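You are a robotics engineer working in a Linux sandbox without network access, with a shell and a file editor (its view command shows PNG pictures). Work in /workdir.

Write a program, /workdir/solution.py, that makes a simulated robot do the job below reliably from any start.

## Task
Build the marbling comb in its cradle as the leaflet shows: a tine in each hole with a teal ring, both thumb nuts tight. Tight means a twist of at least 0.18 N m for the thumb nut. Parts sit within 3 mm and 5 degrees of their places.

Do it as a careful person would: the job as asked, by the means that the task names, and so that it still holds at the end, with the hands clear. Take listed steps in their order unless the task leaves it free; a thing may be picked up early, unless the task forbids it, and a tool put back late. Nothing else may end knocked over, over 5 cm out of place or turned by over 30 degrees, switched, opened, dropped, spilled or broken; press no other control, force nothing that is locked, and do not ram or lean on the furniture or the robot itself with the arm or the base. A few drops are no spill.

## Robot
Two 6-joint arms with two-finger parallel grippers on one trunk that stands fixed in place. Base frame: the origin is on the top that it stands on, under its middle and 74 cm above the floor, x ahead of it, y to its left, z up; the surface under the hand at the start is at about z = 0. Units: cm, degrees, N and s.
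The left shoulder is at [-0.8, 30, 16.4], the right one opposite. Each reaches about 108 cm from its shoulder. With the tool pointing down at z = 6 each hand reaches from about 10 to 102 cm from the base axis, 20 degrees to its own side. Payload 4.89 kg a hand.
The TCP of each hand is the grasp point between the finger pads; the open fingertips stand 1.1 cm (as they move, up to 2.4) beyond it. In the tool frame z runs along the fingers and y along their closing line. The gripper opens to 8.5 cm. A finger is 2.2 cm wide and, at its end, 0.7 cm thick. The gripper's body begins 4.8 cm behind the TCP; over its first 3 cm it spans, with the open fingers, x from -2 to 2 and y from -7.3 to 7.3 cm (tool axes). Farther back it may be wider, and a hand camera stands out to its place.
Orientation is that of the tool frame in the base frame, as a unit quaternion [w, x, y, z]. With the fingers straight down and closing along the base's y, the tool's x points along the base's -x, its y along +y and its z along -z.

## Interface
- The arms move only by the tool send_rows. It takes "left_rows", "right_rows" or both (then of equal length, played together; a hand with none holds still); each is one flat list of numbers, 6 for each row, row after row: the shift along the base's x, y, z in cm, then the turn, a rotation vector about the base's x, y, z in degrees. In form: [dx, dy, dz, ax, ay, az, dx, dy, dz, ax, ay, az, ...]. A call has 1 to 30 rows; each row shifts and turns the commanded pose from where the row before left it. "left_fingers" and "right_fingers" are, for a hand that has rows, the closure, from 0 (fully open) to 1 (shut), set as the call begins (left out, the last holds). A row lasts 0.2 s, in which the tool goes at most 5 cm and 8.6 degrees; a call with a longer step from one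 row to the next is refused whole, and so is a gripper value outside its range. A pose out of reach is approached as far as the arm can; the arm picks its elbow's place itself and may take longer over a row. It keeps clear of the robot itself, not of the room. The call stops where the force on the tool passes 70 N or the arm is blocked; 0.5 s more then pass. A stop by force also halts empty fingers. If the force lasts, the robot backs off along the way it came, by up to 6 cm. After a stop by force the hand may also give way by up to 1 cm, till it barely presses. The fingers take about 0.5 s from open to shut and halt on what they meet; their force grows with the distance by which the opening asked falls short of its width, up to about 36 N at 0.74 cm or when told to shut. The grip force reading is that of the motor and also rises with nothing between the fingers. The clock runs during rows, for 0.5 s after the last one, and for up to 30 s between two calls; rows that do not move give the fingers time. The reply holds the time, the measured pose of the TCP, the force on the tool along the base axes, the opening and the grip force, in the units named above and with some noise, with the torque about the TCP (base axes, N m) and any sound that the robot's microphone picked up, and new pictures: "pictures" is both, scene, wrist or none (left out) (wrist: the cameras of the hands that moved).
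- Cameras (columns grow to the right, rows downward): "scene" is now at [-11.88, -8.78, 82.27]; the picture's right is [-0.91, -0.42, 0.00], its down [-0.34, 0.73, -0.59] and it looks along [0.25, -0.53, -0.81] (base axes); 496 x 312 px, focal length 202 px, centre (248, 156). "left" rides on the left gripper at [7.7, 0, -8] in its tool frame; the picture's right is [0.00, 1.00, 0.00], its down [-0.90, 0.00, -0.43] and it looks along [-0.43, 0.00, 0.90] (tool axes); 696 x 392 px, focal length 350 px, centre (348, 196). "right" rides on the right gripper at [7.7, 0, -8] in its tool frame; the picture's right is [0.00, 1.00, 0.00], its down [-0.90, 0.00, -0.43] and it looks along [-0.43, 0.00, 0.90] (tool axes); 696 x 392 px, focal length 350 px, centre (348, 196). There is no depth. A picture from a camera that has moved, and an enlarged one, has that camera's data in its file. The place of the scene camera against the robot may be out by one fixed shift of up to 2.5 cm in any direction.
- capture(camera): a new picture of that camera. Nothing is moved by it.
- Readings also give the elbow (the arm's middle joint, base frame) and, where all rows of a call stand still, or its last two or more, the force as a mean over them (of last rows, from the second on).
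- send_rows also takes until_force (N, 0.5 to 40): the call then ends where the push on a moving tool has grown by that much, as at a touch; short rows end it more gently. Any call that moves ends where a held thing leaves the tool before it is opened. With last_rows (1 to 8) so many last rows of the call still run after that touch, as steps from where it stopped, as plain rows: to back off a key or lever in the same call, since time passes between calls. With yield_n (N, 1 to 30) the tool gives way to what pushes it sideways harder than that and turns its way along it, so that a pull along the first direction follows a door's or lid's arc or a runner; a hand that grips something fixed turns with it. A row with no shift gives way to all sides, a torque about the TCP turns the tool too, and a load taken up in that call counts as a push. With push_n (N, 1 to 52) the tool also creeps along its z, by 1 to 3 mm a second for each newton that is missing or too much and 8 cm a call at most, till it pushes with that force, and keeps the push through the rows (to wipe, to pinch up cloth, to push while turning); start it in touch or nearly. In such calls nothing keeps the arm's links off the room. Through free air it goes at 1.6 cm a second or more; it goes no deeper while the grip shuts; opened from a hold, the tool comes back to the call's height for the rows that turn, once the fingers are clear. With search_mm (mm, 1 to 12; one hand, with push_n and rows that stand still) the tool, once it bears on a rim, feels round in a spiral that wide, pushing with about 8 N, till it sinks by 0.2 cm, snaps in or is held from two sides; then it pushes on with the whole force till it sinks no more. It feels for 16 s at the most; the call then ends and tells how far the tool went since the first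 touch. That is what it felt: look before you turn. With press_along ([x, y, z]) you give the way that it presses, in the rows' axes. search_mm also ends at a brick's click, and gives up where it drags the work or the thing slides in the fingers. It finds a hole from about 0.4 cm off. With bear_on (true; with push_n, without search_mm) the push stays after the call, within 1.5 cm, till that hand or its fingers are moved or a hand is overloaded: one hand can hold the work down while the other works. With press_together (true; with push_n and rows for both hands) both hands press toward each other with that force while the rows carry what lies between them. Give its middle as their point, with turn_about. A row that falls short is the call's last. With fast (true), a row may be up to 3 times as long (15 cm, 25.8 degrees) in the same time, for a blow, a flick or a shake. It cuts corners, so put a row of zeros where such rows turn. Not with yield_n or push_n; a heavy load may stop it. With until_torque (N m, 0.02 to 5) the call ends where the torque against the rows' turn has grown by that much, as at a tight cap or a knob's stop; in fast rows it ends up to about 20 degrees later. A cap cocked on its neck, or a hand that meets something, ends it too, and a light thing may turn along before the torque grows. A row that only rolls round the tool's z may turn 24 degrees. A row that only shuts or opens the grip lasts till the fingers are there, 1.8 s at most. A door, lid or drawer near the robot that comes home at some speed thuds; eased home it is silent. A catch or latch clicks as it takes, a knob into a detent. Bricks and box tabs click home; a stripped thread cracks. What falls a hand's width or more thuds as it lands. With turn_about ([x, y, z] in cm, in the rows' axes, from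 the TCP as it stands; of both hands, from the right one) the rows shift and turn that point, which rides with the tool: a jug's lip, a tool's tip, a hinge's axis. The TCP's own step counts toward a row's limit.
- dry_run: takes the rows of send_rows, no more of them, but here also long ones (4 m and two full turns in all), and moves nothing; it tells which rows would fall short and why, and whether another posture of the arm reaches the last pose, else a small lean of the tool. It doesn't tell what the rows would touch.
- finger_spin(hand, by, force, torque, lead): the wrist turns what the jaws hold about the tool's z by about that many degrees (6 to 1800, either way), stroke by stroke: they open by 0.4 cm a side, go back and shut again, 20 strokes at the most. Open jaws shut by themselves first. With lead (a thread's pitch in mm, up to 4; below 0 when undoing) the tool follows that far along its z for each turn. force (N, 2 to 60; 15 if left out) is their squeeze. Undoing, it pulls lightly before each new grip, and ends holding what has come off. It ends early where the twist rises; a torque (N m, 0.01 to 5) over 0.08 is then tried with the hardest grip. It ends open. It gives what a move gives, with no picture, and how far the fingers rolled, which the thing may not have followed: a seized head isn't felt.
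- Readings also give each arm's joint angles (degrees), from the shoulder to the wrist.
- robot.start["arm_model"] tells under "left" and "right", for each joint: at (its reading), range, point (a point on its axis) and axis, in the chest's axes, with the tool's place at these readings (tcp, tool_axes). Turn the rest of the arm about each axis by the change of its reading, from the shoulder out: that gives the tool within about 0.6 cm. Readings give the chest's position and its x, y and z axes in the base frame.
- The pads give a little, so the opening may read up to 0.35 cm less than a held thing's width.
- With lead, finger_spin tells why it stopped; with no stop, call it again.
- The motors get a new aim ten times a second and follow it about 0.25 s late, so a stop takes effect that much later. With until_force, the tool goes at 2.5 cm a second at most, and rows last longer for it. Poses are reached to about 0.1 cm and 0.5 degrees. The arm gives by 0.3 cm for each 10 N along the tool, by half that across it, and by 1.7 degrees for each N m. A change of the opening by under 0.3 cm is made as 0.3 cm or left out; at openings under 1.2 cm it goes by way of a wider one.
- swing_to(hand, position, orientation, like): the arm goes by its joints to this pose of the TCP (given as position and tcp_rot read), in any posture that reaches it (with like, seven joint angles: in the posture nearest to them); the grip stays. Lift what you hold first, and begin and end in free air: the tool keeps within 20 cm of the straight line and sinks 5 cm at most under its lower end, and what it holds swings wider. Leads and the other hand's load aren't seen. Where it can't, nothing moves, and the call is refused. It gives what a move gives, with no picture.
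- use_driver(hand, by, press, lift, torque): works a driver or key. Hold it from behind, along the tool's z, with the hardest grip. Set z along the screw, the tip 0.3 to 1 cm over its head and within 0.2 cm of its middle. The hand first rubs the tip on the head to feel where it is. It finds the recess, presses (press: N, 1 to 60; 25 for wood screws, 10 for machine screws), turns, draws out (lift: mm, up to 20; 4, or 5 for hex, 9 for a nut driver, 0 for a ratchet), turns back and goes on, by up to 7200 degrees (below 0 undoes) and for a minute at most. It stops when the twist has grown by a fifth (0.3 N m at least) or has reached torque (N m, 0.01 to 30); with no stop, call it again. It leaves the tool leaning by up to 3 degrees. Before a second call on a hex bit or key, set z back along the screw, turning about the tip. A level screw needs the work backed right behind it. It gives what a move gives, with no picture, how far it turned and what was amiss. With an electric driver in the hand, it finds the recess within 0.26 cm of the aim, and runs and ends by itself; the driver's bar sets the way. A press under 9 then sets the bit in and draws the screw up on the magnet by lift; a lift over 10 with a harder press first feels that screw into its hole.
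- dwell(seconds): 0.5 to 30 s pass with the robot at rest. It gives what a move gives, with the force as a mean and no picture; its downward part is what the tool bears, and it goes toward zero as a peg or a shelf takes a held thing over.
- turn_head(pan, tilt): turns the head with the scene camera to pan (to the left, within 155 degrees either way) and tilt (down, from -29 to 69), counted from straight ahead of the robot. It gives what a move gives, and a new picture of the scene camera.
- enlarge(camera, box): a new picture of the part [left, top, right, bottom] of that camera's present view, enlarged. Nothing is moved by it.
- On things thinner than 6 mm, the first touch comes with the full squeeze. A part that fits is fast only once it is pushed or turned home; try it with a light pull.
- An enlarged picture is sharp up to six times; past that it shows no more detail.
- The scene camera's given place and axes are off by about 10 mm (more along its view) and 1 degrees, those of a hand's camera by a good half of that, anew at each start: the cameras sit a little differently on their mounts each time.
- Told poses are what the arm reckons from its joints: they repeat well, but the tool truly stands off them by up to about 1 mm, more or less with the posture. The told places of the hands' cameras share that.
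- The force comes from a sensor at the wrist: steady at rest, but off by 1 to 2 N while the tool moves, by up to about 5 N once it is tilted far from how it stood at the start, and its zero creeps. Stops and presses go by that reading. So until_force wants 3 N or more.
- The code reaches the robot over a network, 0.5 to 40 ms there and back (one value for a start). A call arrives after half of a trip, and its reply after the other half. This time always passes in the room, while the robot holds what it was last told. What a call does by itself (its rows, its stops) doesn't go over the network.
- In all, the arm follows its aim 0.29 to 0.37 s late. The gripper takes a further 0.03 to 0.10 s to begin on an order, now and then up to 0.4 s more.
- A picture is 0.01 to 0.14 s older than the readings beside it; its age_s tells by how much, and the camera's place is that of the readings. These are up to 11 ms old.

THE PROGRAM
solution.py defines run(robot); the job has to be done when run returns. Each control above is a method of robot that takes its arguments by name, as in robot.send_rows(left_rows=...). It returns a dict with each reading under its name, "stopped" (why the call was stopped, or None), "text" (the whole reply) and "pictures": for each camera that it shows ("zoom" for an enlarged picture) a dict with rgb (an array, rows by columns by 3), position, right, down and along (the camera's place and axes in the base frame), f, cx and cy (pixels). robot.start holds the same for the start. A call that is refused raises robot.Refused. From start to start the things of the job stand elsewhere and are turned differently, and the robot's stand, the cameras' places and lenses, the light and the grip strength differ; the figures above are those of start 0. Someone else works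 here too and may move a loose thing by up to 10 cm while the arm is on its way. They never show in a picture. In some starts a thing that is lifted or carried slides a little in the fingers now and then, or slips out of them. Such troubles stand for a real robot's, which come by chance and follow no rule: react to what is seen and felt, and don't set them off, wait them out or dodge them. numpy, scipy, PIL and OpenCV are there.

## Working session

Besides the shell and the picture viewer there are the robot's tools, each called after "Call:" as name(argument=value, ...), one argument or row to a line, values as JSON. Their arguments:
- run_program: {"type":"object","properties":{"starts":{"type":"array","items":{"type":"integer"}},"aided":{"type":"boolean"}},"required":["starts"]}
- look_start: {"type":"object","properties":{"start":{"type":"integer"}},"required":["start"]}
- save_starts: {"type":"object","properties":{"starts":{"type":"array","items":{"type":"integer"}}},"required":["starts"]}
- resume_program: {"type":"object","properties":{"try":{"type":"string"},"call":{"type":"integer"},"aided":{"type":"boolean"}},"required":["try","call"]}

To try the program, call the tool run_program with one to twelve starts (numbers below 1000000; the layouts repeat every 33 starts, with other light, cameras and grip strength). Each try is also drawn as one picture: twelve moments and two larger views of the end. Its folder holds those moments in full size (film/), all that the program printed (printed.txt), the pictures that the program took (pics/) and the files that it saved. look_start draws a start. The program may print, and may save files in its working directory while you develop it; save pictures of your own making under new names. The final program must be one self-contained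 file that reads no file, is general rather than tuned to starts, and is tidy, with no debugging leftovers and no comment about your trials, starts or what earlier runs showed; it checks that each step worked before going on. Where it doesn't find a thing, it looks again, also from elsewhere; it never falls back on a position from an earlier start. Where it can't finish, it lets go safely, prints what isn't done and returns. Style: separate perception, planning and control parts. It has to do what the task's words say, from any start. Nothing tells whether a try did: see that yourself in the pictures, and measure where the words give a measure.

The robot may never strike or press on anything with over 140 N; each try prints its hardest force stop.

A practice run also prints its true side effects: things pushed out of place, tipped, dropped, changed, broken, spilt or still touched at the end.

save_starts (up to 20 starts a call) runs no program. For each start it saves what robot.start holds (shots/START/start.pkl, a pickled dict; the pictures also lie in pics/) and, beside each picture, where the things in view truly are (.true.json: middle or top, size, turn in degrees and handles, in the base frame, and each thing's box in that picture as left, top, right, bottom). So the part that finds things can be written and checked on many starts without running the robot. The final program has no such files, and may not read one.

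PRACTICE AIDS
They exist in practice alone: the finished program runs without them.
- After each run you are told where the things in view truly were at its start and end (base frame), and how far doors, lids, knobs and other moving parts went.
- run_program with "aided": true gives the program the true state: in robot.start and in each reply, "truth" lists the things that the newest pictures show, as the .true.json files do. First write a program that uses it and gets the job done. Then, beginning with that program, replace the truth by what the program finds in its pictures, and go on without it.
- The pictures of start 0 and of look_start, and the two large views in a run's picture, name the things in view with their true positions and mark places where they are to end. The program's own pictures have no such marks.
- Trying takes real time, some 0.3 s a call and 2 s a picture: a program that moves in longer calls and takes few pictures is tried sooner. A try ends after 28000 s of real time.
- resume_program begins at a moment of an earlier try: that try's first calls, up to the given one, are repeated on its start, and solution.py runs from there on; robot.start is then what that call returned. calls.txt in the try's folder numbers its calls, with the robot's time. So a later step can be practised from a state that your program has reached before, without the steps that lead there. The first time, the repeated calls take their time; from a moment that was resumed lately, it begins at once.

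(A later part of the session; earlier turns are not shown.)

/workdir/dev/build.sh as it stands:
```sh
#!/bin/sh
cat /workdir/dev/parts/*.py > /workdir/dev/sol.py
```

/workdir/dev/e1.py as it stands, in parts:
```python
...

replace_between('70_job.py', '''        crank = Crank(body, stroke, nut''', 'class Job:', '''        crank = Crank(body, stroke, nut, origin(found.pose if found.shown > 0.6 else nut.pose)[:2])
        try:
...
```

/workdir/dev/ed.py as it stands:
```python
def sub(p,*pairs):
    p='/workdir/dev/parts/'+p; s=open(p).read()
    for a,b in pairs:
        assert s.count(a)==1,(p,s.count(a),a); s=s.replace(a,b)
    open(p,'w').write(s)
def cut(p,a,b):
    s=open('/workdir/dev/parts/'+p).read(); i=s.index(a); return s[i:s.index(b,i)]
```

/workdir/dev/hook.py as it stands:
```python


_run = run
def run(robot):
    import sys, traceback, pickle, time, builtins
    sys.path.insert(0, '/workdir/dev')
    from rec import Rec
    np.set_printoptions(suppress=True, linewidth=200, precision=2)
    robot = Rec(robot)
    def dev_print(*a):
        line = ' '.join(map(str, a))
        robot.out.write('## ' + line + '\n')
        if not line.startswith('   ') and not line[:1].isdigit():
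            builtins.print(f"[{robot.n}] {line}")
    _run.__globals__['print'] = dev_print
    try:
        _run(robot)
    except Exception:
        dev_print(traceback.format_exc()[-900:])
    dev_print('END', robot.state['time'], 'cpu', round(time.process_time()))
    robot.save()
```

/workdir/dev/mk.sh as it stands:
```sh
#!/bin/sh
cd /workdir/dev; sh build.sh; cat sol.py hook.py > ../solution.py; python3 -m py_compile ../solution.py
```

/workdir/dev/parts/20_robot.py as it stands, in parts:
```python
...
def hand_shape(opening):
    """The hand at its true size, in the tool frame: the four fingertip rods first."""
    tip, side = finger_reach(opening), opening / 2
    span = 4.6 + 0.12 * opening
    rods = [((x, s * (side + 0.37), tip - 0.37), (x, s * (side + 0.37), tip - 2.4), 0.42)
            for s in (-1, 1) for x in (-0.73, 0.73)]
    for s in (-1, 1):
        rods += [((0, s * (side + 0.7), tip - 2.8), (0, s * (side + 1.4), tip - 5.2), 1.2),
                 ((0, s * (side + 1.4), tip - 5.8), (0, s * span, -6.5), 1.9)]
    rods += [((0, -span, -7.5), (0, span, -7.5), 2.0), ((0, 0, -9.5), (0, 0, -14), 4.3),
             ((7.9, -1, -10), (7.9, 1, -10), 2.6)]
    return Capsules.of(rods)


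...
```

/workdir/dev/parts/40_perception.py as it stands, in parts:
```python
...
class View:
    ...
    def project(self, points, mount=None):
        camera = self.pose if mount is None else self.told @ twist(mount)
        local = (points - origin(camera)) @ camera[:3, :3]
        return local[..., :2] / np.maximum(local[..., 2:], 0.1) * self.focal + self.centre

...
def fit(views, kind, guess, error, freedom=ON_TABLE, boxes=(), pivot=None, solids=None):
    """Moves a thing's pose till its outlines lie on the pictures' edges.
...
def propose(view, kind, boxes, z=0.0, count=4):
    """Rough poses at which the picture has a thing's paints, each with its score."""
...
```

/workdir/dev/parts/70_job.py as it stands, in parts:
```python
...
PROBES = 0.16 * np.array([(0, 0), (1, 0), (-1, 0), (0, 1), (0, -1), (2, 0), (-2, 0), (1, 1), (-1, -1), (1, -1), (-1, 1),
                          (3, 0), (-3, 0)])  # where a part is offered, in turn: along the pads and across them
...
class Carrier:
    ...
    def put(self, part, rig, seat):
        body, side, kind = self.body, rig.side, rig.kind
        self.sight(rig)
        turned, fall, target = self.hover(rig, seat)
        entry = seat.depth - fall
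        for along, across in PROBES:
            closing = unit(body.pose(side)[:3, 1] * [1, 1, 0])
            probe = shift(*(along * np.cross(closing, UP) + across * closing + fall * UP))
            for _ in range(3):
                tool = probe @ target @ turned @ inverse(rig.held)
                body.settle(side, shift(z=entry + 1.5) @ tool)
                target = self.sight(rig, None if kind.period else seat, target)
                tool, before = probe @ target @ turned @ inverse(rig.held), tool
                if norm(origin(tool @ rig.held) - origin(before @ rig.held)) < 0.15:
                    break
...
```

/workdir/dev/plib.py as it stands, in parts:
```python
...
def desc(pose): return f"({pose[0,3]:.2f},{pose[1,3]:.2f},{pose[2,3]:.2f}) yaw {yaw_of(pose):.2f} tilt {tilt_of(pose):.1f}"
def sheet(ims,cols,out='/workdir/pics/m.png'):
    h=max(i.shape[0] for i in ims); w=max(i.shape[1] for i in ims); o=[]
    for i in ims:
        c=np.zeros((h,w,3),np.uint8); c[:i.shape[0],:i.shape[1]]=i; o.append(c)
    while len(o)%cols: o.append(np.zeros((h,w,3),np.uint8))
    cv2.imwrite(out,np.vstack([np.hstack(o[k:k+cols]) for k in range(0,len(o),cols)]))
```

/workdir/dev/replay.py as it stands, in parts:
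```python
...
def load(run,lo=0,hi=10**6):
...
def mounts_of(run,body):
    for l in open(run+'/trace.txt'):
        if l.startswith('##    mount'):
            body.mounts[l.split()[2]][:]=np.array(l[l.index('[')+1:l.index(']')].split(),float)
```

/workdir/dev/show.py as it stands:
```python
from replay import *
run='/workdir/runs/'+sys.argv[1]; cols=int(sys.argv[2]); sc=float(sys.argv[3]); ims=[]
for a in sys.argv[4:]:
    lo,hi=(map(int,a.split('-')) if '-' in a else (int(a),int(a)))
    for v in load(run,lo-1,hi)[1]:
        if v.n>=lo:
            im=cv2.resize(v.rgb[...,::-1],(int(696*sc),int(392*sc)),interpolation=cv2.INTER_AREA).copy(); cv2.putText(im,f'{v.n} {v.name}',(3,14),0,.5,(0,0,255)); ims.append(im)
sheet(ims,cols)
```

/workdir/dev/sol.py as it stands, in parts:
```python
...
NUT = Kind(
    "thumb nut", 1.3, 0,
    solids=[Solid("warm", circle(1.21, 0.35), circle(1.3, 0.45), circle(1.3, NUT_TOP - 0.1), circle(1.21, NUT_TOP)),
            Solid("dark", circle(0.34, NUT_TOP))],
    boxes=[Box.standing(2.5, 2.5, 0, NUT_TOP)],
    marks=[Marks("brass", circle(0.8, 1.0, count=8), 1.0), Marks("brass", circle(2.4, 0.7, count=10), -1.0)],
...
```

View /workdir/runs/030_start5/film.png

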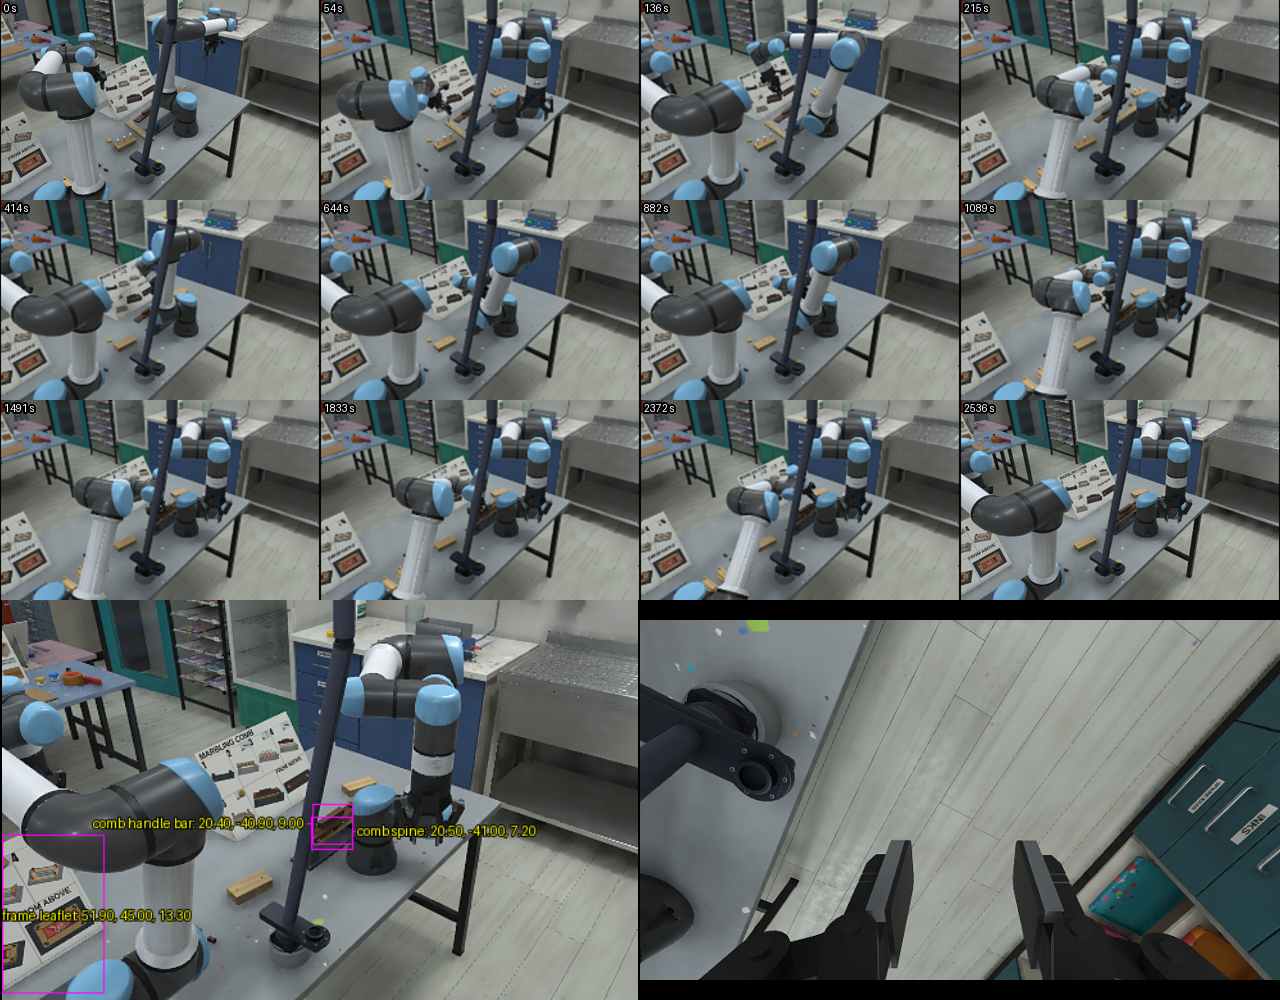

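```bash
cd /workdir/dev; (timeout 560 python3 t9.py 0 2 > /tmp/old0.txt 2>&1 &) ; timeout 560 python3 t9.py 1 2 > /tmp/old1.txt 2>&1; sleep 5; tail -n +31 t9.py; cat /tmp/old0.txt /tmp/old1.txt | cut -c1-230
```

```text
            if m.seat is seat: return
    cr=w.all(CRADLE)[0]; S=Thing(SPINE,spine_seat(cr).local,cr); Bb=Thing(BAR,bar_seat(S).local,S)
    for kind,seats,built in ((BAR,[bar_seat(S)],[S]),(NUT,nut_seats(S),[S,Bb]),(TINE,tine_seats(S,[HOLES[0],HOLES[-1]]),[S])):
        for part in w.all(kind):
            with w.supposing(without=[t for t in w.things if t.kind in [x.kind for x in built]],added=built): ok=p.can_take(part)
            if ok: continue
            m=p.stop_overs(part,seats,built)
            if not m: out.append('NOFERRY '+kind.name); continue
            m=m[0]; out.append(f"ferry-{kind.name[-3:]}:{m.side[0]}{lean(m.grip)}/{m.cost:.1f}@{m.seat.pose[0,3]:.0f},{m.seat.pose[1,3]:.0f}"); part.base,part.local=m.seat.base,m.seat.local
    sp=w.all(SPINE)[0]; bring(sp,spine_seat(w.all(CRADLE)[0]))
    seats=tine_seats(sp,[(x,.9*(-1)**k) for k,x in enumerate(np.arange(-7.5,8,3))])
    while seats:
        c,t,s=p.pairs([t for t in w.all(TINE) if t.base is not sp],seats)[0]; bring(t,s); seats=[x for x in seats if x is not s]
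    bring(w.all(BAR)[0],bar_seat(sp))
    seats=sorted(nut_seats(sp), key=lambda seat: -min([s.cost for s in p.strokes(seat)], default=0))
    for k,seat in enumerate(seats):
        n=next(nut for _, nut, stud in p.pairs([n for n in w.all(NUT) if n.base is not sp], seats[k:]) if stud is seat)
        bring(n,seat); s=p.strokes(seat); out.append(f"stroke:{s[0].side[0]}{lean(s[0].grip)}/{s[0].arc:.0f}/{s[0].cost:.1f}" if s else 'NOSTROKE'); n.local=shift(z=-.53)@n.local
    s=p.strokes(seats[0]); out.append(f"stroke:{s[0].side[0]}{lean(s[0].grip)}/{s[0].arc:.0f}/{s[0].cost:.1f}" if s else 'NOSTROKE')
    print(r.split('start')[1],round(w.all(CRADLE)[0].pose[1,3]),[int(v[0]) for v in p.rest.values()],' '.join(out),f'{time.time()-t0:.0f}s',flush=True)
0 -46 [0, 120] ferry-bar:r12/4.2@30,-48 ferry-nut:r12/4.8@28,-16 ferry-ine:r44/7.0@36,-41 ine:l12/3.9 ine:l12/0.9 ine:l12/1.0 ine:l12/1.1 ine:l34/3.7 ine:r44/5.5 ine:r52/7.7 bar:l12/3.2 nut:l42/3.4 stroke:r52/45/8.6 nut:l0/0.8 str
2 -41 [0, 120] ferry-bar:r22/3.6@32,-40 ferry-ine:r34/6.7@28,-33 ferry-ine:r34/6.7@40,-39 ferry-ine:r44/7.1@38,-13 ine:l12/3.2 ine:l0/0.7 ine:l0/0.8 ine:l12/0.9 ine:r34/3.7 ine:l34/3.7 ine:r34/3.9 bar:l22/2.0 nut:l32/2.3 stroke:l3
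4 -36 [0, 120] ine:l0/1.0 ine:l12/0.9 ine:l12/0.9 ine:r12/1.4 ine:l12/1.6 ine:r22/1.9 ine:r22/1.9 bar:r32/2.6 nut:l32/2.3 stroke:l22/90/6.7 nut:l0/0.7 stroke:l12/180/2.0 stroke:l22/90/6.7 11s
6 -41 [0, 120] ferry-nut:r12/3.5@30,-24 ferry-ine:r34/6.8@30,-35 ferry-ine:r34/7.5@36,-19 ferry-ine:r34/6.9@30,-47 ine:l12/3.2 ine:l0/0.7 ine:l0/0.8 ine:l12/0.9 ine:r34/3.7 ine:l34/3.7 ine:r44/4.2 bar:l22/2.1 nut:l32/2.1 stroke:l3
8 -41 [0, 120] ferry-bar:r0/2.8@36,-40 ferry-ine:r34/6.8@30,-31 ferry-ine:r44/7.5@30,-41 ferry-ine:r44/7.4@21,-24 ine:l12/3.1 ine:l0/0.7 ine:l0/0.8 ine:l12/0.9 ine:r34/3.7 ine:l44/3.9 ine:l44/4.0 bar:l22/2.0 nut:r42/4.1 stroke:l32
10 -41 [0, 120] ferry-nut:r12/3.5@20,-20 ferry-ine:r44/7.6@28,-35 ferry-ine:r34/7.0@31,-13 ferry-ine:r34/6.8@27,-43 ine:l12/3.1 ine:l0/0.8 ine:l0/0.8 ine:l12/0.9 ine:r34/3.7 ine:l34/3.7 ine:r34/3.8 bar:l32/2.7 nut:l32/2.1 stroke:l
12 -41 [0, 120] ferry-nut:r12/3.5@20,-20 ferry-ine:r34/7.1@39,-33 ferry-ine:r34/7.2@41,-23 ferry-ine:r34/6.9@30,-47 ine:l12/3.2 ine:l0/0.7 ine:l0/0.8 ine:l12/0.9 ine:l34/3.7 ine:l34/3.8 ine:r34/3.9 bar:l22/2.2 nut:l32/2.1 stroke:l
14 -46 [0, 120] ferry-nut:r12/4.7@36,-34 ferry-ine:r44/7.0@28,-39 ferry-ine:r44/7.4@29,-20 ine:l12/4.1 ine:l12/0.9 ine:l12/1.0 ine:l12/1.1 ine:r34/3.7 ine:l44/3.9 ine:r52/6.1 bar:l32/5.4 nut:l42/3.3 stroke:r52/45/8.6 nut:l0/0.8 st
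1 -41 [0, 120] ferry-ine:r34/6.7@31,-29 ferry-ine:r44/6.9@36,-29 ferry-ine:r34/6.9@34,-47 ine:l12/3.3 ine:l0/0.7 ine:l0/0.8 ine:l12/0.9 ine:r34/3.6 ine:r34/3.7 ine:l34/3.7 bar:r42/6.2 nut:l32/2.2 stroke:l32/45/8.0 nut:l0/0.8 strok
3 -41 [0, 120] ferry-bar:r12/6.1@28,-60 ferry-nut:r12/3.5@16,-20 ferry-ine:r34/6.8@28,-35 ferry-ine:r34/6.8@40,-31 ferry-ine:r34/6.7@19,-24 ine:l12/2.8 ine:l0/0.8 ine:l0/0.8 ine:l12/0.9 ine:l34/3.6 ine:r34/3.7 ine:l34/3.7 bar:r42/
5 -41 [0, 120] ferry-ine:r34/6.7@28,-35 ine:l12/3.0 ine:l0/0.8 ine:l0/0.8 ine:l12/0.9 ine:r44/3.6 ine:r34/3.7 ine:r52/6.1 bar:l22/2.0 nut:r32/2.5 stroke:l32/45/7.9 nut:l0/0.8 stroke:l12/180/2.0 stroke:l32/45/7.9 11s
7 -36 [0, 120] ferry-nut:r12/2.6@30,-28 ine:l12/1.1 ine:l12/0.9 ine:l12/0.9 ine:r12/1.4 ine:l12/1.5 ine:r22/1.8 ine:r22/1.8 bar:r42/4.3 nut:l22/1.3 stroke:l22/90/6.8 nut:l0/0.8 stroke:l12/180/2.0 stroke:l22/90/6.8 13s
9 -41 [0, 120] ferry-nut:r12/3.6@32,-26 ferry-ine:r34/7.3@37,-37 ferry-ine:r44/7.5@35,-21 ferry-ine:r34/7.5@27,-27 ine:l12/3.0 ine:l0/0.7 ine:l0/0.8 ine:l12/0.9 ine:r34/3.8 ine:r34/3.9 ine:r44/4.2 bar:r42/4.5 nut:l32/2.2 stroke:l3
11 -41 [0, 120] ferry-nut:r12/3.6@30,-32 ferry-ine:r34/7.0@27,-13 ferry-ine:r44/7.1@25,-23 ferry-ine:r44/8.4@13,-33 ine:l12/2.9 ine:l0/0.8 ine:l0/0.8 ine:l12/1.0 ine:r34/3.8 ine:r34/3.8 ine:r44/4.3 bar:l22/2.1 nut:l32/2.2 stroke:l
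13 -41 [0, 120] ferry-nut:r42/8.7@30,-14 ferry-ine:r34/6.8@30,-29 ferry-ine:r34/6.9@21,-17 ferry-ine:r34/6.8@27,-37 ine:l12/2.9 ine:l0/0.7 ine:l0/0.7 ine:l12/0.9 ine:r34/3.6 ine:l34/3.7 ine:r34/3.8 bar:l32/2.6 nut:l32/2.2 stroke:l
23 20 [135, -75] ine:r0/0.7 ine:l0/0.8 ine:l12/0.9 ine:l12/0.9 ine:l0/1.1 ine:l0/1.2 ine:l0/1.2 bar:l0/0.4 nut:l0/0.8 stroke:l12/180/2.0 nut:l0/1.1 stroke:r12/180/2.0 stroke:l12/180/2.0 17s
```

```bash
cd /workdir/dev; python3 - <<'E'
import sys; sys.path.insert(0,'.')
from ed import *
sub('20_robot.py',("((0, 0, -9.5), (0, 0, -14), 4.3),\n","((0, 0, -9.6), (0, 0, -14), 5.4),\n"))
sub('70_job.py',("        for along, across in PROBES:\n","        for along, across in PROBES if seat.depth else PROBES[:2]:\n"))
E
sh build.sh; (timeout 560 python3 t9.py 0 2 > /tmp/new0.txt 2>&1 &) ; timeout 560 python3 t9.py 1 2 > /tmp/new1.txt 2>&1; sleep 5; cat /tmp/new0.txt /tmp/new1.txt | sed 's/ine://g; s/stroke:/S/g; s/ferry-/f/g; s/@[-0-9,]*//g'
```

```text
0 -46 [0, 120] fbar:r12/4.2 fnut:r12/4.8 fr44/8.1 l12/3.9 l12/0.9 l12/1.0 l12/1.1 l34/3.7 r44/5.5 r52/7.7 bar:l12/3.2 nut:l42/3.4 Sr52/45/8.6 nut:l0/0.8 Sl0/180/2.6 Sl-42/45/12.8 12s
2 -41 [0, 120] fbar:r22/3.6 fr34/6.7 fr44/7.0 fr44/7.6 l12/3.2 l0/0.7 l0/0.8 l12/0.9 r34/3.7 l34/3.7 l44/3.9 bar:l22/2.0 nut:l32/2.3 Sl32/45/7.9 nut:l0/0.8 Sl12/180/2.0 Sl32/45/7.9 14s
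4 -36 [0, 120] l0/1.0 l12/0.9 l12/0.9 r12/1.4 l12/1.6 r22/1.9 r22/1.9 bar:r32/2.6 nut:l32/2.3 Sl22/90/6.7 nut:l0/0.7 Sl12/180/2.0 Sl22/90/6.7 11s
6 -41 [0, 120] fnut:r12/3.5 fr34/6.8 fr34/7.5 fr34/6.9 l12/3.2 l0/0.7 l0/0.8 l12/0.9 r34/3.7 l34/3.7 r44/4.2 bar:l22/2.1 nut:l32/2.1 Sl32/45/8.0 nut:l0/0.8 Sl12/180/2.0 Sl32/45/8.0 13s
8 -41 [0, 120] fbar:r0/2.8 fr34/6.8 fr44/7.5 fr44/7.4 l12/3.1 l0/0.7 l0/0.8 l12/0.9 r34/3.7 l44/3.9 l44/4.0 bar:l22/2.0 nut:r42/4.1 Sl32/45/7.9 nut:l12/1.0 Sl12/180/2.0 Sl32/45/7.9 14s
10 -41 [0, 120] fnut:r12/3.5 fr44/7.6 fr34/7.0 fr34/6.8 l12/3.1 l0/0.8 l0/0.8 l12/0.9 r34/3.7 l34/3.7 r34/3.8 bar:l32/2.7 nut:l32/2.1 Sl32/45/7.9 nut:l0/0.7 Sl12/180/2.0 Sl32/45/7.9 13s
12 -41 [0, 120] fnut:r12/3.5 fr34/7.1 fr34/7.2 fr44/8.2 l12/3.2 l0/0.7 l0/0.8 l12/0.9 l34/3.7 l34/3.8 r34/3.9 bar:l22/2.2 nut:l32/2.1 Sl32/45/8.0 nut:l0/0.8 Sl12/180/2.0 Sl32/45/8.0 14s
14 -46 [0, 120] fnut:r12/4.7 fr44/7.0 fr44/7.4 l12/4.1 l12/0.9 l12/1.0 l12/1.1 r34/3.7 l44/3.9 r52/6.1 bar:l32/5.4 nut:l42/3.3 Sr52/45/8.6 nut:l0/0.8 Sl12/135/2.6 Sl-42/45/12.8 13s
1 -41 [0, 120] fr34/6.7 fr44/6.9 fr34/6.9 l12/3.3 l0/0.7 l0/0.8 l12/0.9 r34/3.6 r34/3.7 l34/3.7 bar:r42/6.2 nut:l32/2.2 Sl32/45/8.0 nut:l0/0.8 Sl12/180/2.0 Sl32/45/8.0 12s
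3 -41 [0, 120] fbar:r12/6.1 fnut:r12/3.5 fr44/8.2 fr34/6.8 fr44/6.9 l12/2.8 l0/0.8 l0/0.8 l12/0.9 l34/3.6 r34/3.7 l34/3.7 bar:r42/4.4 nut:r32/2.1 Sl32/45/7.9 nut:l0/0.7 Sl12/180/2.0 Sl32/45/7.9 15s
5 -41 [0, 120] fr34/6.7 l12/3.0 l0/0.8 l0/0.8 l12/0.9 r44/3.6 r34/3.7 r52/6.1 bar:l22/2.0 nut:r32/2.5 Sl32/45/7.9 nut:l0/0.8 Sl12/180/2.0 Sl32/45/7.9 10s
7 -36 [0, 120] fnut:r12/2.6 l12/1.1 l12/0.9 l12/0.9 r12/1.4 l12/1.5 r22/1.8 r22/1.8 bar:r42/4.3 nut:l22/1.3 Sl22/90/6.8 nut:l0/0.8 Sl12/180/2.0 Sl22/90/6.8 12s
9 -41 [0, 120] fnut:r12/3.6 fr34/7.3 fr44/7.5 fr34/7.5 l12/3.0 l0/0.7 l0/0.8 l12/0.9 r34/3.8 r34/3.9 r44/4.2 bar:r42/4.5 nut:l32/2.2 Sl32/45/7.9 nut:l0/0.8 Sl12/180/2.0 Sl32/45/7.9 12s
11 -41 [0, 120] fnut:r12/3.6 fr44/7.1 fr44/7.3 fr44/8.4 l12/2.9 l0/0.8 l0/0.8 l12/1.0 r34/3.8 r34/3.8 r44/4.3 bar:l22/2.1 nut:l32/2.2 Sl32/45/7.9 nut:l0/0.8 Sl12/180/2.0 Sl32/45/7.9 12s
13 -41 [0, 120] fnut:r42/8.7 fr34/6.8 fr34/6.9 fr34/6.8 l12/2.9 l0/0.7 l0/0.7 l12/0.9 r34/3.6 l34/3.7 r34/3.8 bar:l32/2.6 nut:l32/2.2 Sl32/45/7.8 nut:l0/0.8 Sl12/180/2.0 Sl32/45/7.8 17s
23 20 [135, -75] r0/0.7 l0/0.8 l12/0.9 l12/0.9 l0/1.1 l0/1.2 l0/1.2 bar:l0/0.4 nut:l0/0.8 Sl12/180/2.0 nut:l0/1.1 Sr12/180/2.0 Sl12/180/2.0 17s
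```

```bash
cd /workdir/dev; sh mk.sh
```

```text
(no output)
```

Call:
run_program(
  starts=[42,33,49,60],
)

```text
start 42: the program ran to its end; ended at 1026 s after 989 calls; force stops 0; side effects: none; picture: runs/035_start42/film.png
truly, at the start (base frame, cm): comb spine middle [14.1, -22.6, 2.4], turned 30.0 degrees; comb tine middle [26.9, -2.3, 3.3], turned -113.0 degrees; comb tine middle [25.2, -5.9, 3.3], turned -113.0 degrees; comb tine middle [23.5, -9.5, 3.3], turned -113.0 degrees; comb handle bar middle [27.0, -59.1, 1.8], turned -148.0 degrees; thumb nut middle [30.4, -36.4, 0.7], turned -126.0 degrees; thumb nut middle [22.0, -74.8, 0.7], turned 68.0 degrees; walnut bow tie middle [34.0, 9.5, 0.7], turned 8.0 degrees; tine holder middle [25.2, -5.8, 1.4], turned -115.0 degrees; tine holder middle [13.6, -77.0, 1.4], turned -70.0 degrees
truly, at the end (base frame, cm): 
[54] Trying again, as the part slipped from the right hand.
[86] A step failed, as the thumb nut was not found again.
[117] Trying again, as the thumb nut was not found again.
[148] Trying again, as the thumb nut was not found again.
[179] Trying again, as the thumb nut was not found again.
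[210] Trying again, as the thumb nut was not found again.
[246] Trying again, as the tine does not go into its place.
[294] Trying again, as the tine does not go into its place.
[350] Trying again, as the tine does not go into its place.
[406] Trying again, as the tine does not go into its place.
[460] Trying again, as the tine does not go into its place.
[516] Trying again, as the tine does not go into its place.
[572] Trying again, as the tine does not go into its place.
[637] Trying again, as the tine does not go into its place.
[691] Trying again, as the tine does not go into its place.
[744] Trying again, as the tine does not go into its place.
[800] Trying again, as the tine does not go into its place.
[857] Trying again, as the tine does not go into its place.
[987] A step failed, as no hand can carry the tine.
[987] A step failed, as no hand can carry the tine.
[987] A step failed, as no hand can carry the tine.
[989] Not done: set the tines, lay the handle bar, start the nuts, tighten the nuts.
[989] END 1025.5 cpu 93

start 33: the program ran to its end; ended at 566 s after 402 calls; force stops 0; side effects: none; picture: runs/035_start33/film.png
truly, at the start (base frame, cm): comb spine middle [26.2, -26.3, 2.4], turned 168.0 degrees; comb tine middle [33.4, -75.9, 3.3], turned -83.0 degrees; comb tine middle [33.9, -79.9, 3.3], turned -83.0 degrees; comb tine middle [34.6, -83.9, 3.3], turned -83.0 degrees; comb handle bar middle [21.6, -65.6, 1.8], turned -2.0 degrees; thumb nut middle [35.8, -46.0, 0.7], turned -63.0 degrees; thumb nut middle [14.5, -72.8, 0.7], turned -162.0 degrees; comb leaflet middle [55.9, -42.9, 13.3], turned -84.0 degrees; walnut bow tie middle [34.0, 4.5, 0.7], turned 8.0 degrees; tine holder middle [20.1, -9.6, 1.4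], turned -127.0 degrees; short frame bar middle [23.0, 14.1, 0.9], turned -3.0 degrees; short frame bar middle [23.0, 22.1, 0.9], turned 3.0 degrees
truly, at the end (base frame, cm): comb spine middle [20.5, -46.0, 7.2], turned -90.0 degrees; comb handle bar middle [20.5, -45.9, 9.0], turned -90.0 degrees; thumb nut middle [20.5, -35.6, 9.7], turned -159.0 degrees; thumb nut middle [14.5, -72.8, 0.7], turned -162.0 degrees; frame leaflet middle [51.9, 40.0, 13.3], turned -90.0 degrees; short frame bar middle [23.0, 22.1, 0.9], turned 3.0 degrees; short frame bar middle [23.0, 14.1, 0.9], turned -3.0 degrees
[53] Trying again, as the handle bar is not where it was.
[400] Trying again, as the thumb nut is not where it was.
[400] A step failed, as no hand can carry the thumb nut.
[400] A step failed, as no hand can carry the thumb nut.
[400] A step failed, as no hand can carry the thumb nut.
[402] Not done: start the nuts, tighten the nuts.
[402] END 566.0 cpu 69

start 49: the program ran to its end; ended at 231 s after 160 calls; force stops 0; side effects: none; picture: runs/035_start49/film.png
truly, at the start (base frame, cm): comb spine middle [20.3, -20.5, 2.4], turned 9.0 degrees; comb tine middle [13.3, -64.3, 3.3], turned -94.0 degrees; comb tine middle [13.1, -68.3, 3.3], turned -94.0 degrees; comb tine middle [13.0, -72.3, 3.3], turned -94.0 degrees; comb handle bar middle [42.0, -81.6, 1.8], turned 70.0 degrees; thumb nut middle [30.8, -44.1, 0.7], turned -116.0 degrees; thumb nut middle [28.3, -61.2, 0.7], turned -3.0 degrees; tine holder middle [29.2, -8.1, 1.4], turned -58.0 degrees; tine holder middle [13.1, -68.3, 1.4], turned -92.0 degrees; comb leaflet middle [55.1, -46.8, 13.3], turned -89.0 degrees
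truly, at the end (base frame, cm): comb spine middle [20.3, -20.5, 2.4], turned 9.0 degrees; comb tine middle [31.4, -11.5, 3.3], turned -56.0 degrees; comb tine middle [22.8, -9.9, 0.4], turned 29.0 degrees; comb tine middle [18.8, -12.0, 0.4], turned 29.0 degrees; comb handle bar middle [35.9, -35.5, 1.8], turned -75.0 degrees; thumb nut middle [30.8, -44.1, 0.7], turned -116.0 degrees; frame leaflet middle [51.9, 45.0, 13.3], turned -90.0 degrees; short frame bar middle [23.0, 27.1, 0.9], turned 3.0 degrees; short frame bar middle [23.0, 19.1, 0.9], turned -3.0 degrees; walnut bow tie middle [28.5, 9.5, 0.7], turned 3.0 degrees
[158] A step failed, as no hand can carry the tine.
[158] A step failed, as no hand can carry the tine.
[158] A step failed, as no hand can carry the tine.
[160] Not done: fetch the far parts, seat the spine, set the tines, lay the handle bar, start the nuts, tighten the nuts.
[160] END 231.3 cpu 33

start 60: the program ran to its end; ended at 599 s after 490 calls; force stops 0; side effects: none; picture: runs/035_start60/film.png
truly, at the start (base frame, cm): comb spine middle [32.5, -39.0, 2.4], turned 88.0 degrees; comb tine middle [30.3, -74.6, 3.3], turned -66.0 degrees; comb tine middle [32.0, -78.3, 3.3], turned -66.0 degrees; comb tine middle [33.8, -81.9, 3.3], turned -66.0 degrees; comb handle bar middle [29.5, -63.1, 1.8], turned -7.0 degrees; thumb nut middle [38.1, -7.3, 0.7], turned 101.0 degrees; thumb nut middle [39.8, -40.0, 0.7], turned -64.0 degrees; comb leaflet middle [54.8, -51.6, 13.3], turned -93.0 degrees; walnut bow tie middle [34.0, 9.5, 0.7], turned 8.0 degrees; walnut bow tie middle [28.5, 9.5, 0.7], turned 3.0 degrees; tine holder middle [17.7, -7.2, 1.4], turned -130.0 degrees; tine holder middle [32.1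, -78.3, 1.4], turned -64.0 degrees; short frame bar middle [23.0, 19.1, 0.9], turned -3.0 degrees
truly, at the end (base frame, cm): comb spine middle [20.5, -40.9, 7.2], turned 90.0 degrees; comb tine middle [19.6, -33.5, 4.3], turned -77.0 degrees; comb tine middle [21.5, -36.4, 4.3], turned -135.0 degrees; comb tine middle [20.7, -24.1, 0.4], turned 103.0 degrees; comb tine middle [27.9, -12.8, 0.4], turned 59.0 degrees; comb handle bar middle [26.0, -20.1, 1.8], turned 0.0 degrees; thumb nut middle [38.1, -7.3, 0.7], turned 101.0 degrees; thumb nut middle [39.8, -40.0, 0.7], turned -64.0 degrees; frame leaflet middle [51.9, 45.0, 13.3], turned -90.0 degrees; short frame bar middle [23.0, 27.1, 0.9], turned 3.0 degrees; short frame bar middle [23.0, 19.1, 0.9], turned -3.0 degrees; walnut bow tie middle [28.5, 9.5, 0.7], turned 3.0 degrees
[195] Trying again, as the part slipped from the left hand.
[227] A step failed, as the tine was not found again.
[300] Trying again, as the fingers missed the tine.
[313] Trying again, as the fingers missed the tine.
[326] Trying again, as the fingers missed the tine.
[339] Trying again, as the fingers missed the tine.
[352] Trying again, as the fingers missed the tine.
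[362] Trying again, as the fingers missed the tine.
[375] Trying again, as the fingers missed the tine.
[388] Trying again, as the fingers missed the tine.
[388] A step failed, as the tine could not be put in its place.
[401] Trying again, as the fingers missed the tine.
[411] Trying again, as the fingers missed the tine.
[424] Trying again, as the fingers missed the tine.
[437] Trying again, as the fingers missed the tine.
[452] Trying again, as the tine holder is not where it was.
[462] Trying again, as the fingers missed the tine.
[475] Trying again, as the fingers missed the tine.
[488] Trying again, as the fingers missed the tine.
[488] A step failed, as the tine could not be put in its place.
[490] Not done: set the tines, lay the handle bar, start the nuts, tighten the nuts.
[490] END 598.5 cpu 66
```

```bash
cd /workdir/runs; awk '$1+0>=36 && $1+0<=60 || /^##/ && n<95 {print} {n++}' 035_start42/trace.txt | tail -42 | cut -c1-230
```

```text
##    mount right [-0.37 -0.54  0.68  0.05 -0.38  0.43] 0.1
##    mount right [-0.49 -0.44  0.7   0.16 -0.25  0.46] 0.039
##    mount left [-0.08 -0.19 -1.09  0.03 -0.1  -0.58] 0.123
##    mount left [-0.03 -0.2  -1.05  0.03 -0.22 -0.61] 0.095
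##    mount left [-0.03 -0.18 -1.07  0.05 -0.2  -0.64] 0.075
##    mount left [-0.09 -0.17 -1.09  0.09 -0.14 -0.68] 0.052
##    mount left [-0.09 -0.17 -1.09  0.08 -0.13 -0.69] 0.049
36 78.2 send_rows l n15 d[17.61 45.17 15.22 -6.59 -23.67 30.9]  p[44.05 28.58 36.7] F[-0.3 -0.8 0.8] T[0.14 -0.06 0.01] o8.52 g0.1 
37 79.4 send_rows r n1 d[0.0 0.0 0.0 0.0 0.0 0.0] {'right_fingers': 0.55} p[-24.65 -15.74 36.66] F[0.5 0.0 0.4] T[0.02 0.07 0.0] o3.84 g0.0 
38 79.4 dry_run
39 79.4 dry_run
40 86.4 send_rows r n30 d[64.73 -34.79 -14.98 -7.63 -4.4 -208.84]  p[40.06 -50.49 21.7] F[0.2 0.4 0.4] T[-0.05 0.02 0.02] o3.84 g0.0 
41 89.5 send_rows r n12 d[-16.15 -23.7 -10.07 -6.97 0.26 -75.24]  p[23.91 -74.14 11.6] F[0.8 -0.9 0.0] T[0.12 0.08 -0.01] o3.84 g0.1 
## 90 carry thumb nut right 3.4 [ 21.9 -74.8   0. ] [ 30. -30.   0.]
42 89.5 capture
##    refit thumb nut 0.92 0.97 [ 0.09  0.02 -0.   -0.   -0.   -0.  ]
43 91.1 send_rows r n5 d[-0.7 -0.3 -3.9 0.1 0.2 -0.27]  p[23.29 -74.49 7.77] F[-0.5 -0.9 0.1] T[0.12 -0.1 0.01] o3.84 g0.1 
44 91.1 capture
##    refit thumb nut 0.98 1.0 [ 0.01  0.01  0.   -0.   -0.   -0.  ]
45 93.9 send_rows r n6 d[-1.08 -0.21 -4.96 -0.27 -0.08 0.24] {'until_force': 7} p[22.16 -74.7 2.81] F[0.5 -1.0 0.7] T[0.15 0.04 -0.02] o3.84 g0.3 
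46 94.7 send_rows r n1 d[0.05 0.0 -0.0 -0.01 0.19 -0.25]  p[22.17 -74.7 2.81] F[0.6 -1.2 0.2] T[0.16 0.05 -0.03] o3.84 g0.0 
47 95.6 send_rows r n1 d[0.04 0.0 -0.0 0.32 -0.23 0.18]  p[22.25 -74.73 2.81] F[-0.3 -0.9 0.3] T[0.14 -0.07 -0.01] o3.84 g0.1 
48 96.4 send_rows r n1 d[-0.04 0.03 -0.0 -0.02 0.3 -0.26]  p[22.24 -74.65 2.8] F[0.1 -1.5 0.3] T[0.2 -0.03 -0.03] o3.84 g0.1 
49 97.4 send_rows r n1 d[0.0 0.0 0.0 0.0 0.0 0.0] {'right_fingers': 1.0} p[22.25 -74.65 2.81] F[0.1 -1.3 0.3] T[0.19 -0.03 -0.04] o2.56 g33.3 
50 99.8 send_rows r n9 d[0.0 0.0 7.5 0.0 0.0 0.0]  p[22.21 -74.65 10.34] F[-0.4 -0.7 -0.9] T[0.09 -0.08 -0.02] o2.56 g32.5 
51 99.8 capture
52 99.8 enlarge
##    held 0.97 0.88 [-0.   -0.09  0.    0.17 -0.46 -0.04]
53 99.8 dry_run
54 104.2 send_rows r n17 d[8.04 44.67 -5.33 -0.05 -0.48 0.02]  p[30.22 -30.0 4.98] F[-0.1 -1.6 0.1] T[0.24 -0.05 -0.05] o0.0 g23.0 stopped in row 17 (right hand): the held thing left the tool; the commanded pose is now the measure
## Trying again, as the part slipped from the right hand.
55 105.3 send_rows r n1 d[0.0 0.0 0.0 0.0 0.0 0.0] {'right_fingers': 0.55} p[30.22 -30.0 4.97] F[-0.1 -1.5 0.3] T[0.22 -0.04 -0.05] o3.8 g0.0 
56 107.7 send_rows r n9 d[1.74 0.48 8.82 0.0 0.0 0.0]  p[31.89 -29.49 13.82] F[0.0 -0.7 -0.3] T[0.1 -0.03 -0.04] o3.8 g0.2 
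57 107.7 dry_run
58 111.4 send_rows r n13 d[-1.7 11.1 8.82 0.51 -1.25 74.97]  p[30.27 -18.41 22.62] F[0.6 -0.9 0.6] T[0.14 0.1 0.0] o3.8 g0.1 
59 111.4 capture
60 111.4 dry_run
```

```bash
cd /workdir/dev; python3 show.py 035_start42 3 0.66 44-70
```

```text
(no output)
```

View /workdir/pics/m.png

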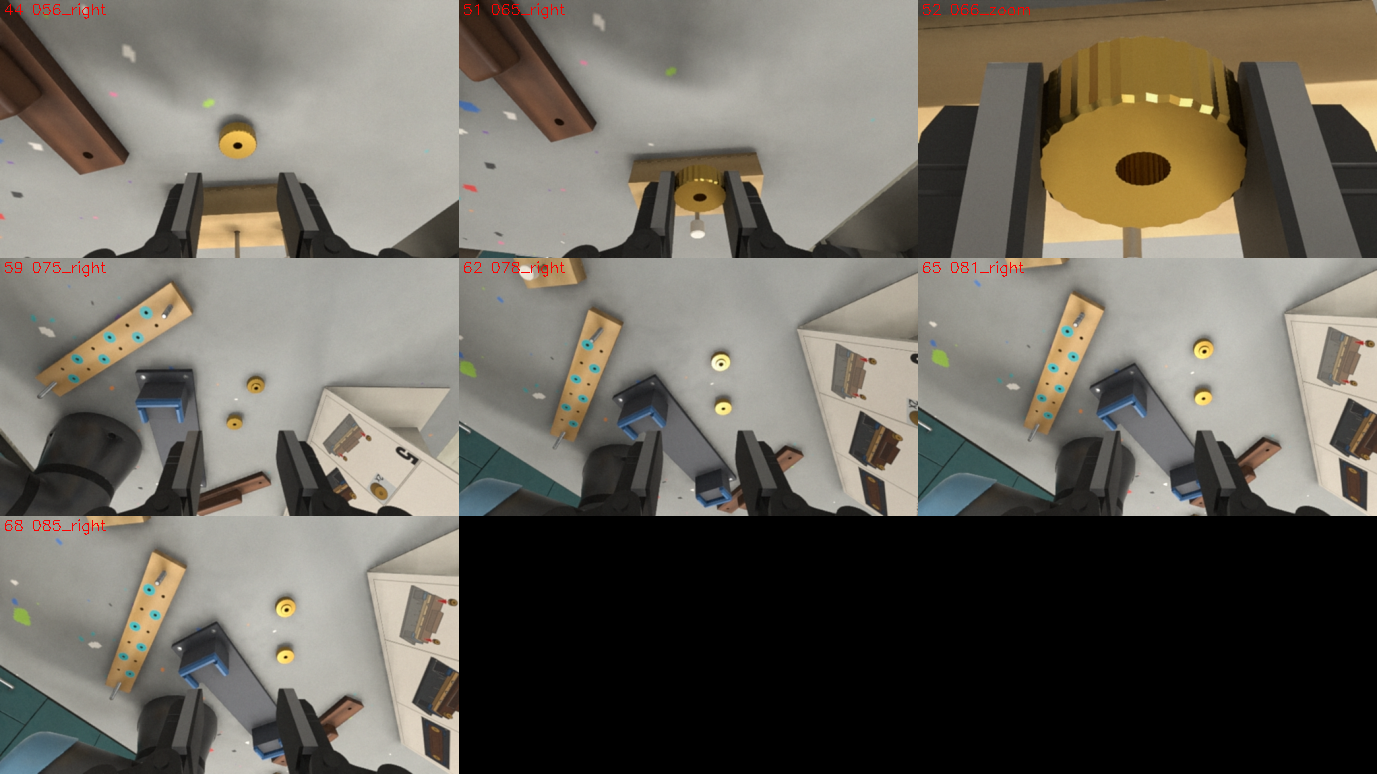

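```bash
cd /workdir/dev; cat > t38.py <<'E'
from replay import *
run='/workdir/runs/035_start42'
body,views,_=load(run,59,84); mounts_of(run,body); ims=[]
for v in views[:8]:
    print(v.n,[(desc(f.pose),round(f.shown,2)) for f in [fit([v],NUT,g,0.6) for g,s in propose(v,NUT,[])][:2]])
    p=(v.project(np.array([[30.5,-32.,0.7]]))[0]).astype(int)
    im=v.rgb[max(p[1]-60,0):p[1]+60,max(p[0]-60,0):p[0]+60,::-1]
    if im.size: ims.append(cv2.resize(im,None,fx=3,fy=3,interpolation=cv2.INTER_CUBIC))
sheet(ims,4)
E
python3 t38.py; cd ../runs; awk '/^18[0-9] /{p=1} /^200 /{p=0} p' 035_start60/trace.txt | cut -c1-250
```

```text
59 [('(33.49,-28.84,-0.00) yaw 0.00 tilt 0.0', np.float64(0.74)), ('(30.41,-36.33,-0.00) yaw 0.00 tilt 0.0', np.float64(1.0))]
62 []
65 [('(33.55,-28.96,-0.00) yaw 0.00 tilt 0.0', np.float64(0.75)), ('(30.41,-36.41,0.00) yaw 0.00 tilt 0.0', np.float64(0.96))]
68 [('(33.56,-28.94,-0.00) yaw 0.00 tilt 0.0', np.float64(0.79)), ('(30.40,-36.38,0.00) yaw 0.00 tilt 0.0', np.float64(0.96))]
71 [('(30.41,-36.37,-0.00) yaw 0.00 tilt 0.0', np.float64(0.96)), ('(33.55,-28.92,-0.00) yaw 0.00 tilt 0.0', np.float64(0.71))]
74 [('(33.55,-28.98,-0.00) yaw 0.00 tilt 0.0', np.float64(0.75)), ('(30.40,-36.43,0.00) yaw 0.00 tilt 0.0', np.float64(0.96))]
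77 [('(30.42,-36.42,0.00) yaw 0.00 tilt 0.0', np.float64(0.96)), ('(33.56,-28.97,-0.00) yaw 0.00 tilt 0.0', np.float64(0.79))]
80 [('(30.44,-36.37,-0.00) yaw 0.00 tilt 0.0', np.float64(0.96)), ('(33.58,-28.91,-0.00) yaw 0.00 tilt 0.0', np.float64(0.75))]
180 263.1 send_rows l n3 d[-0.13 0.48 2.9 1.27 -0.22 0.26]  p[20.53 -35.92 19.07] F[0.0 -0.7 -0.6] T[0.07 0.02 -0.01] o5.64 g0.0 
181 263.1 capture
182 266.5 send_rows l n1 d[0.0 0.0 0.0 0.0 0.0 0.0] {'left_fingers': 0.72} p[20.54 -35.93 19.07] F[-0.4 -0.8 -0.1] T[0.08 -0.03 0.0] o2.44 g0.0 
183 266.5 dry_run
184 266.5 dry_run
185 268.9 send_rows l n9 d[-5.33 25.73 -2.52 10.55 0.33 5.4]  p[15.21 -10.2 16.58] F[0.5 -0.7 -0.1] T[0.1 0.06 0.0] o2.44 g0.1 
## 269 carry tine left 0.6 [ 15.2 -10.2   0.4] [ 21.4 -36.5   1.4]
186 268.9 capture
##    refit tine holder 0.99 0.96 [-0.01  0.04 -0.    0.   -0.    0.12]
##    base 0.99 0.96 [ 0.01 -0.   -0.03  0.02 -0.03  0.01]
##    tine? 0.93 1.0 0.32
187 270.7 send_rows l n5 d[-0.0 0.03 -4.06 -0.07 0.21 -0.04]  p[15.23 -10.13 12.55] F[0.4 -0.9 0.2] T[0.13 0.05 -0.01] o2.44 g0.1 
188 270.7 capture
##    refit tine holder 0.98 0.96 [-0.02 -0.02 -0.    0.   -0.    0.01]
##    base 0.98 0.96 [ 0.   -0.   -0.02  0.01 -0.01  0.  ]
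##    tine? 0.88 0.99 0.22
189 273.5 send_rows l n6 d[-0.04 -0.05 -5.02 0.09 -0.09 -0.05] {'until_force': 7} p[15.18 -10.2 7.52] F[-0.1 -0.7 -0.3] T[0.1 -0.02 0.0] o2.44 g0.1 
190 274.6 send_rows l n1 d[0.0 0.0 0.0 0.0 0.0 0.0] {'left_fingers': 1.0} p[15.18 -10.2 7.52] F[0.2 -0.6 0.2] T[0.11 0.04 0.0] o1.16 g33.0 
191 276.8 send_rows l n8 d[0.0 0.0 7.1 0.0 0.0 0.0]  p[15.16 -10.14 14.68] F[-0.3 -0.7 0.3] T[0.11 -0.05 -0.01] o1.16 g33.2 
192 276.8 capture
193 276.8 enlarge
##    held 0.96 0.79 [-0.04 -0.01 -0.01  0.51  0.96 -0.  ]
194 276.8 dry_run
195 279.2 send_rows l n21 d[6.44 -26.36 1.09 -1.02 1.05 -125.39]  p[19.16 -23.67 18.95] F[0.0 -0.7 -0.1] T[0.1 0.0 -0.01] o0.0 g24.2 stopped in row 9 (left hand): the held thing left the tool; the commanded pose is now the measured one heard: thud
## Trying again, as the part slipped from the left hand.
196 280.2 send_rows l n1 d[0.0 0.0 0.0 0.0 0.0 0.0] {'left_fingers': 0.72} p[19.16 -23.68 18.94] F[0.0 -0.8 -0.5] T[0.1 0.01 -0.01] o2.4 g0.1 
197 282.6 send_rows l n9 d[0.06 -0.06 9.0 0.0 0.0 0.0]  p[19.19 -23.7 27.9] F[0.3 -0.5 -0.6] T[0.07 0.03 -0.01] o2.4 g0.1 
198 282.6 dry_run
199 284.9 send_rows l n5 d[4.25 2.23 -2.62 3.95 -6.53 -8.43]  p[23.44 -21.45 25.34] F[-0.1 -0.8 0.1] T[0.13 -0.04 0.01] o2.4 g0.1 
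```

View /workdir/pics/m.png

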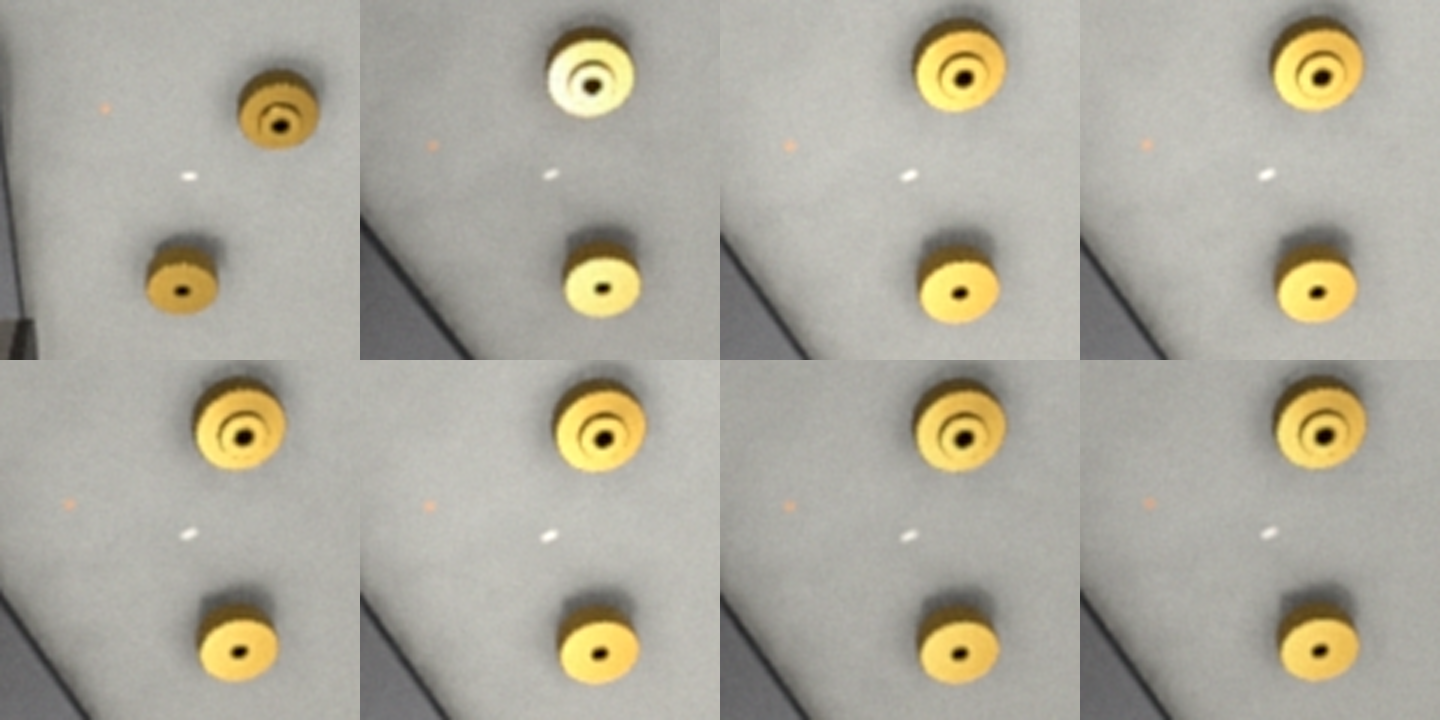

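```bash
cd /workdir/dev; python3 show.py 035_start60 3 0.66 199-227
```

```text
(no output)
```

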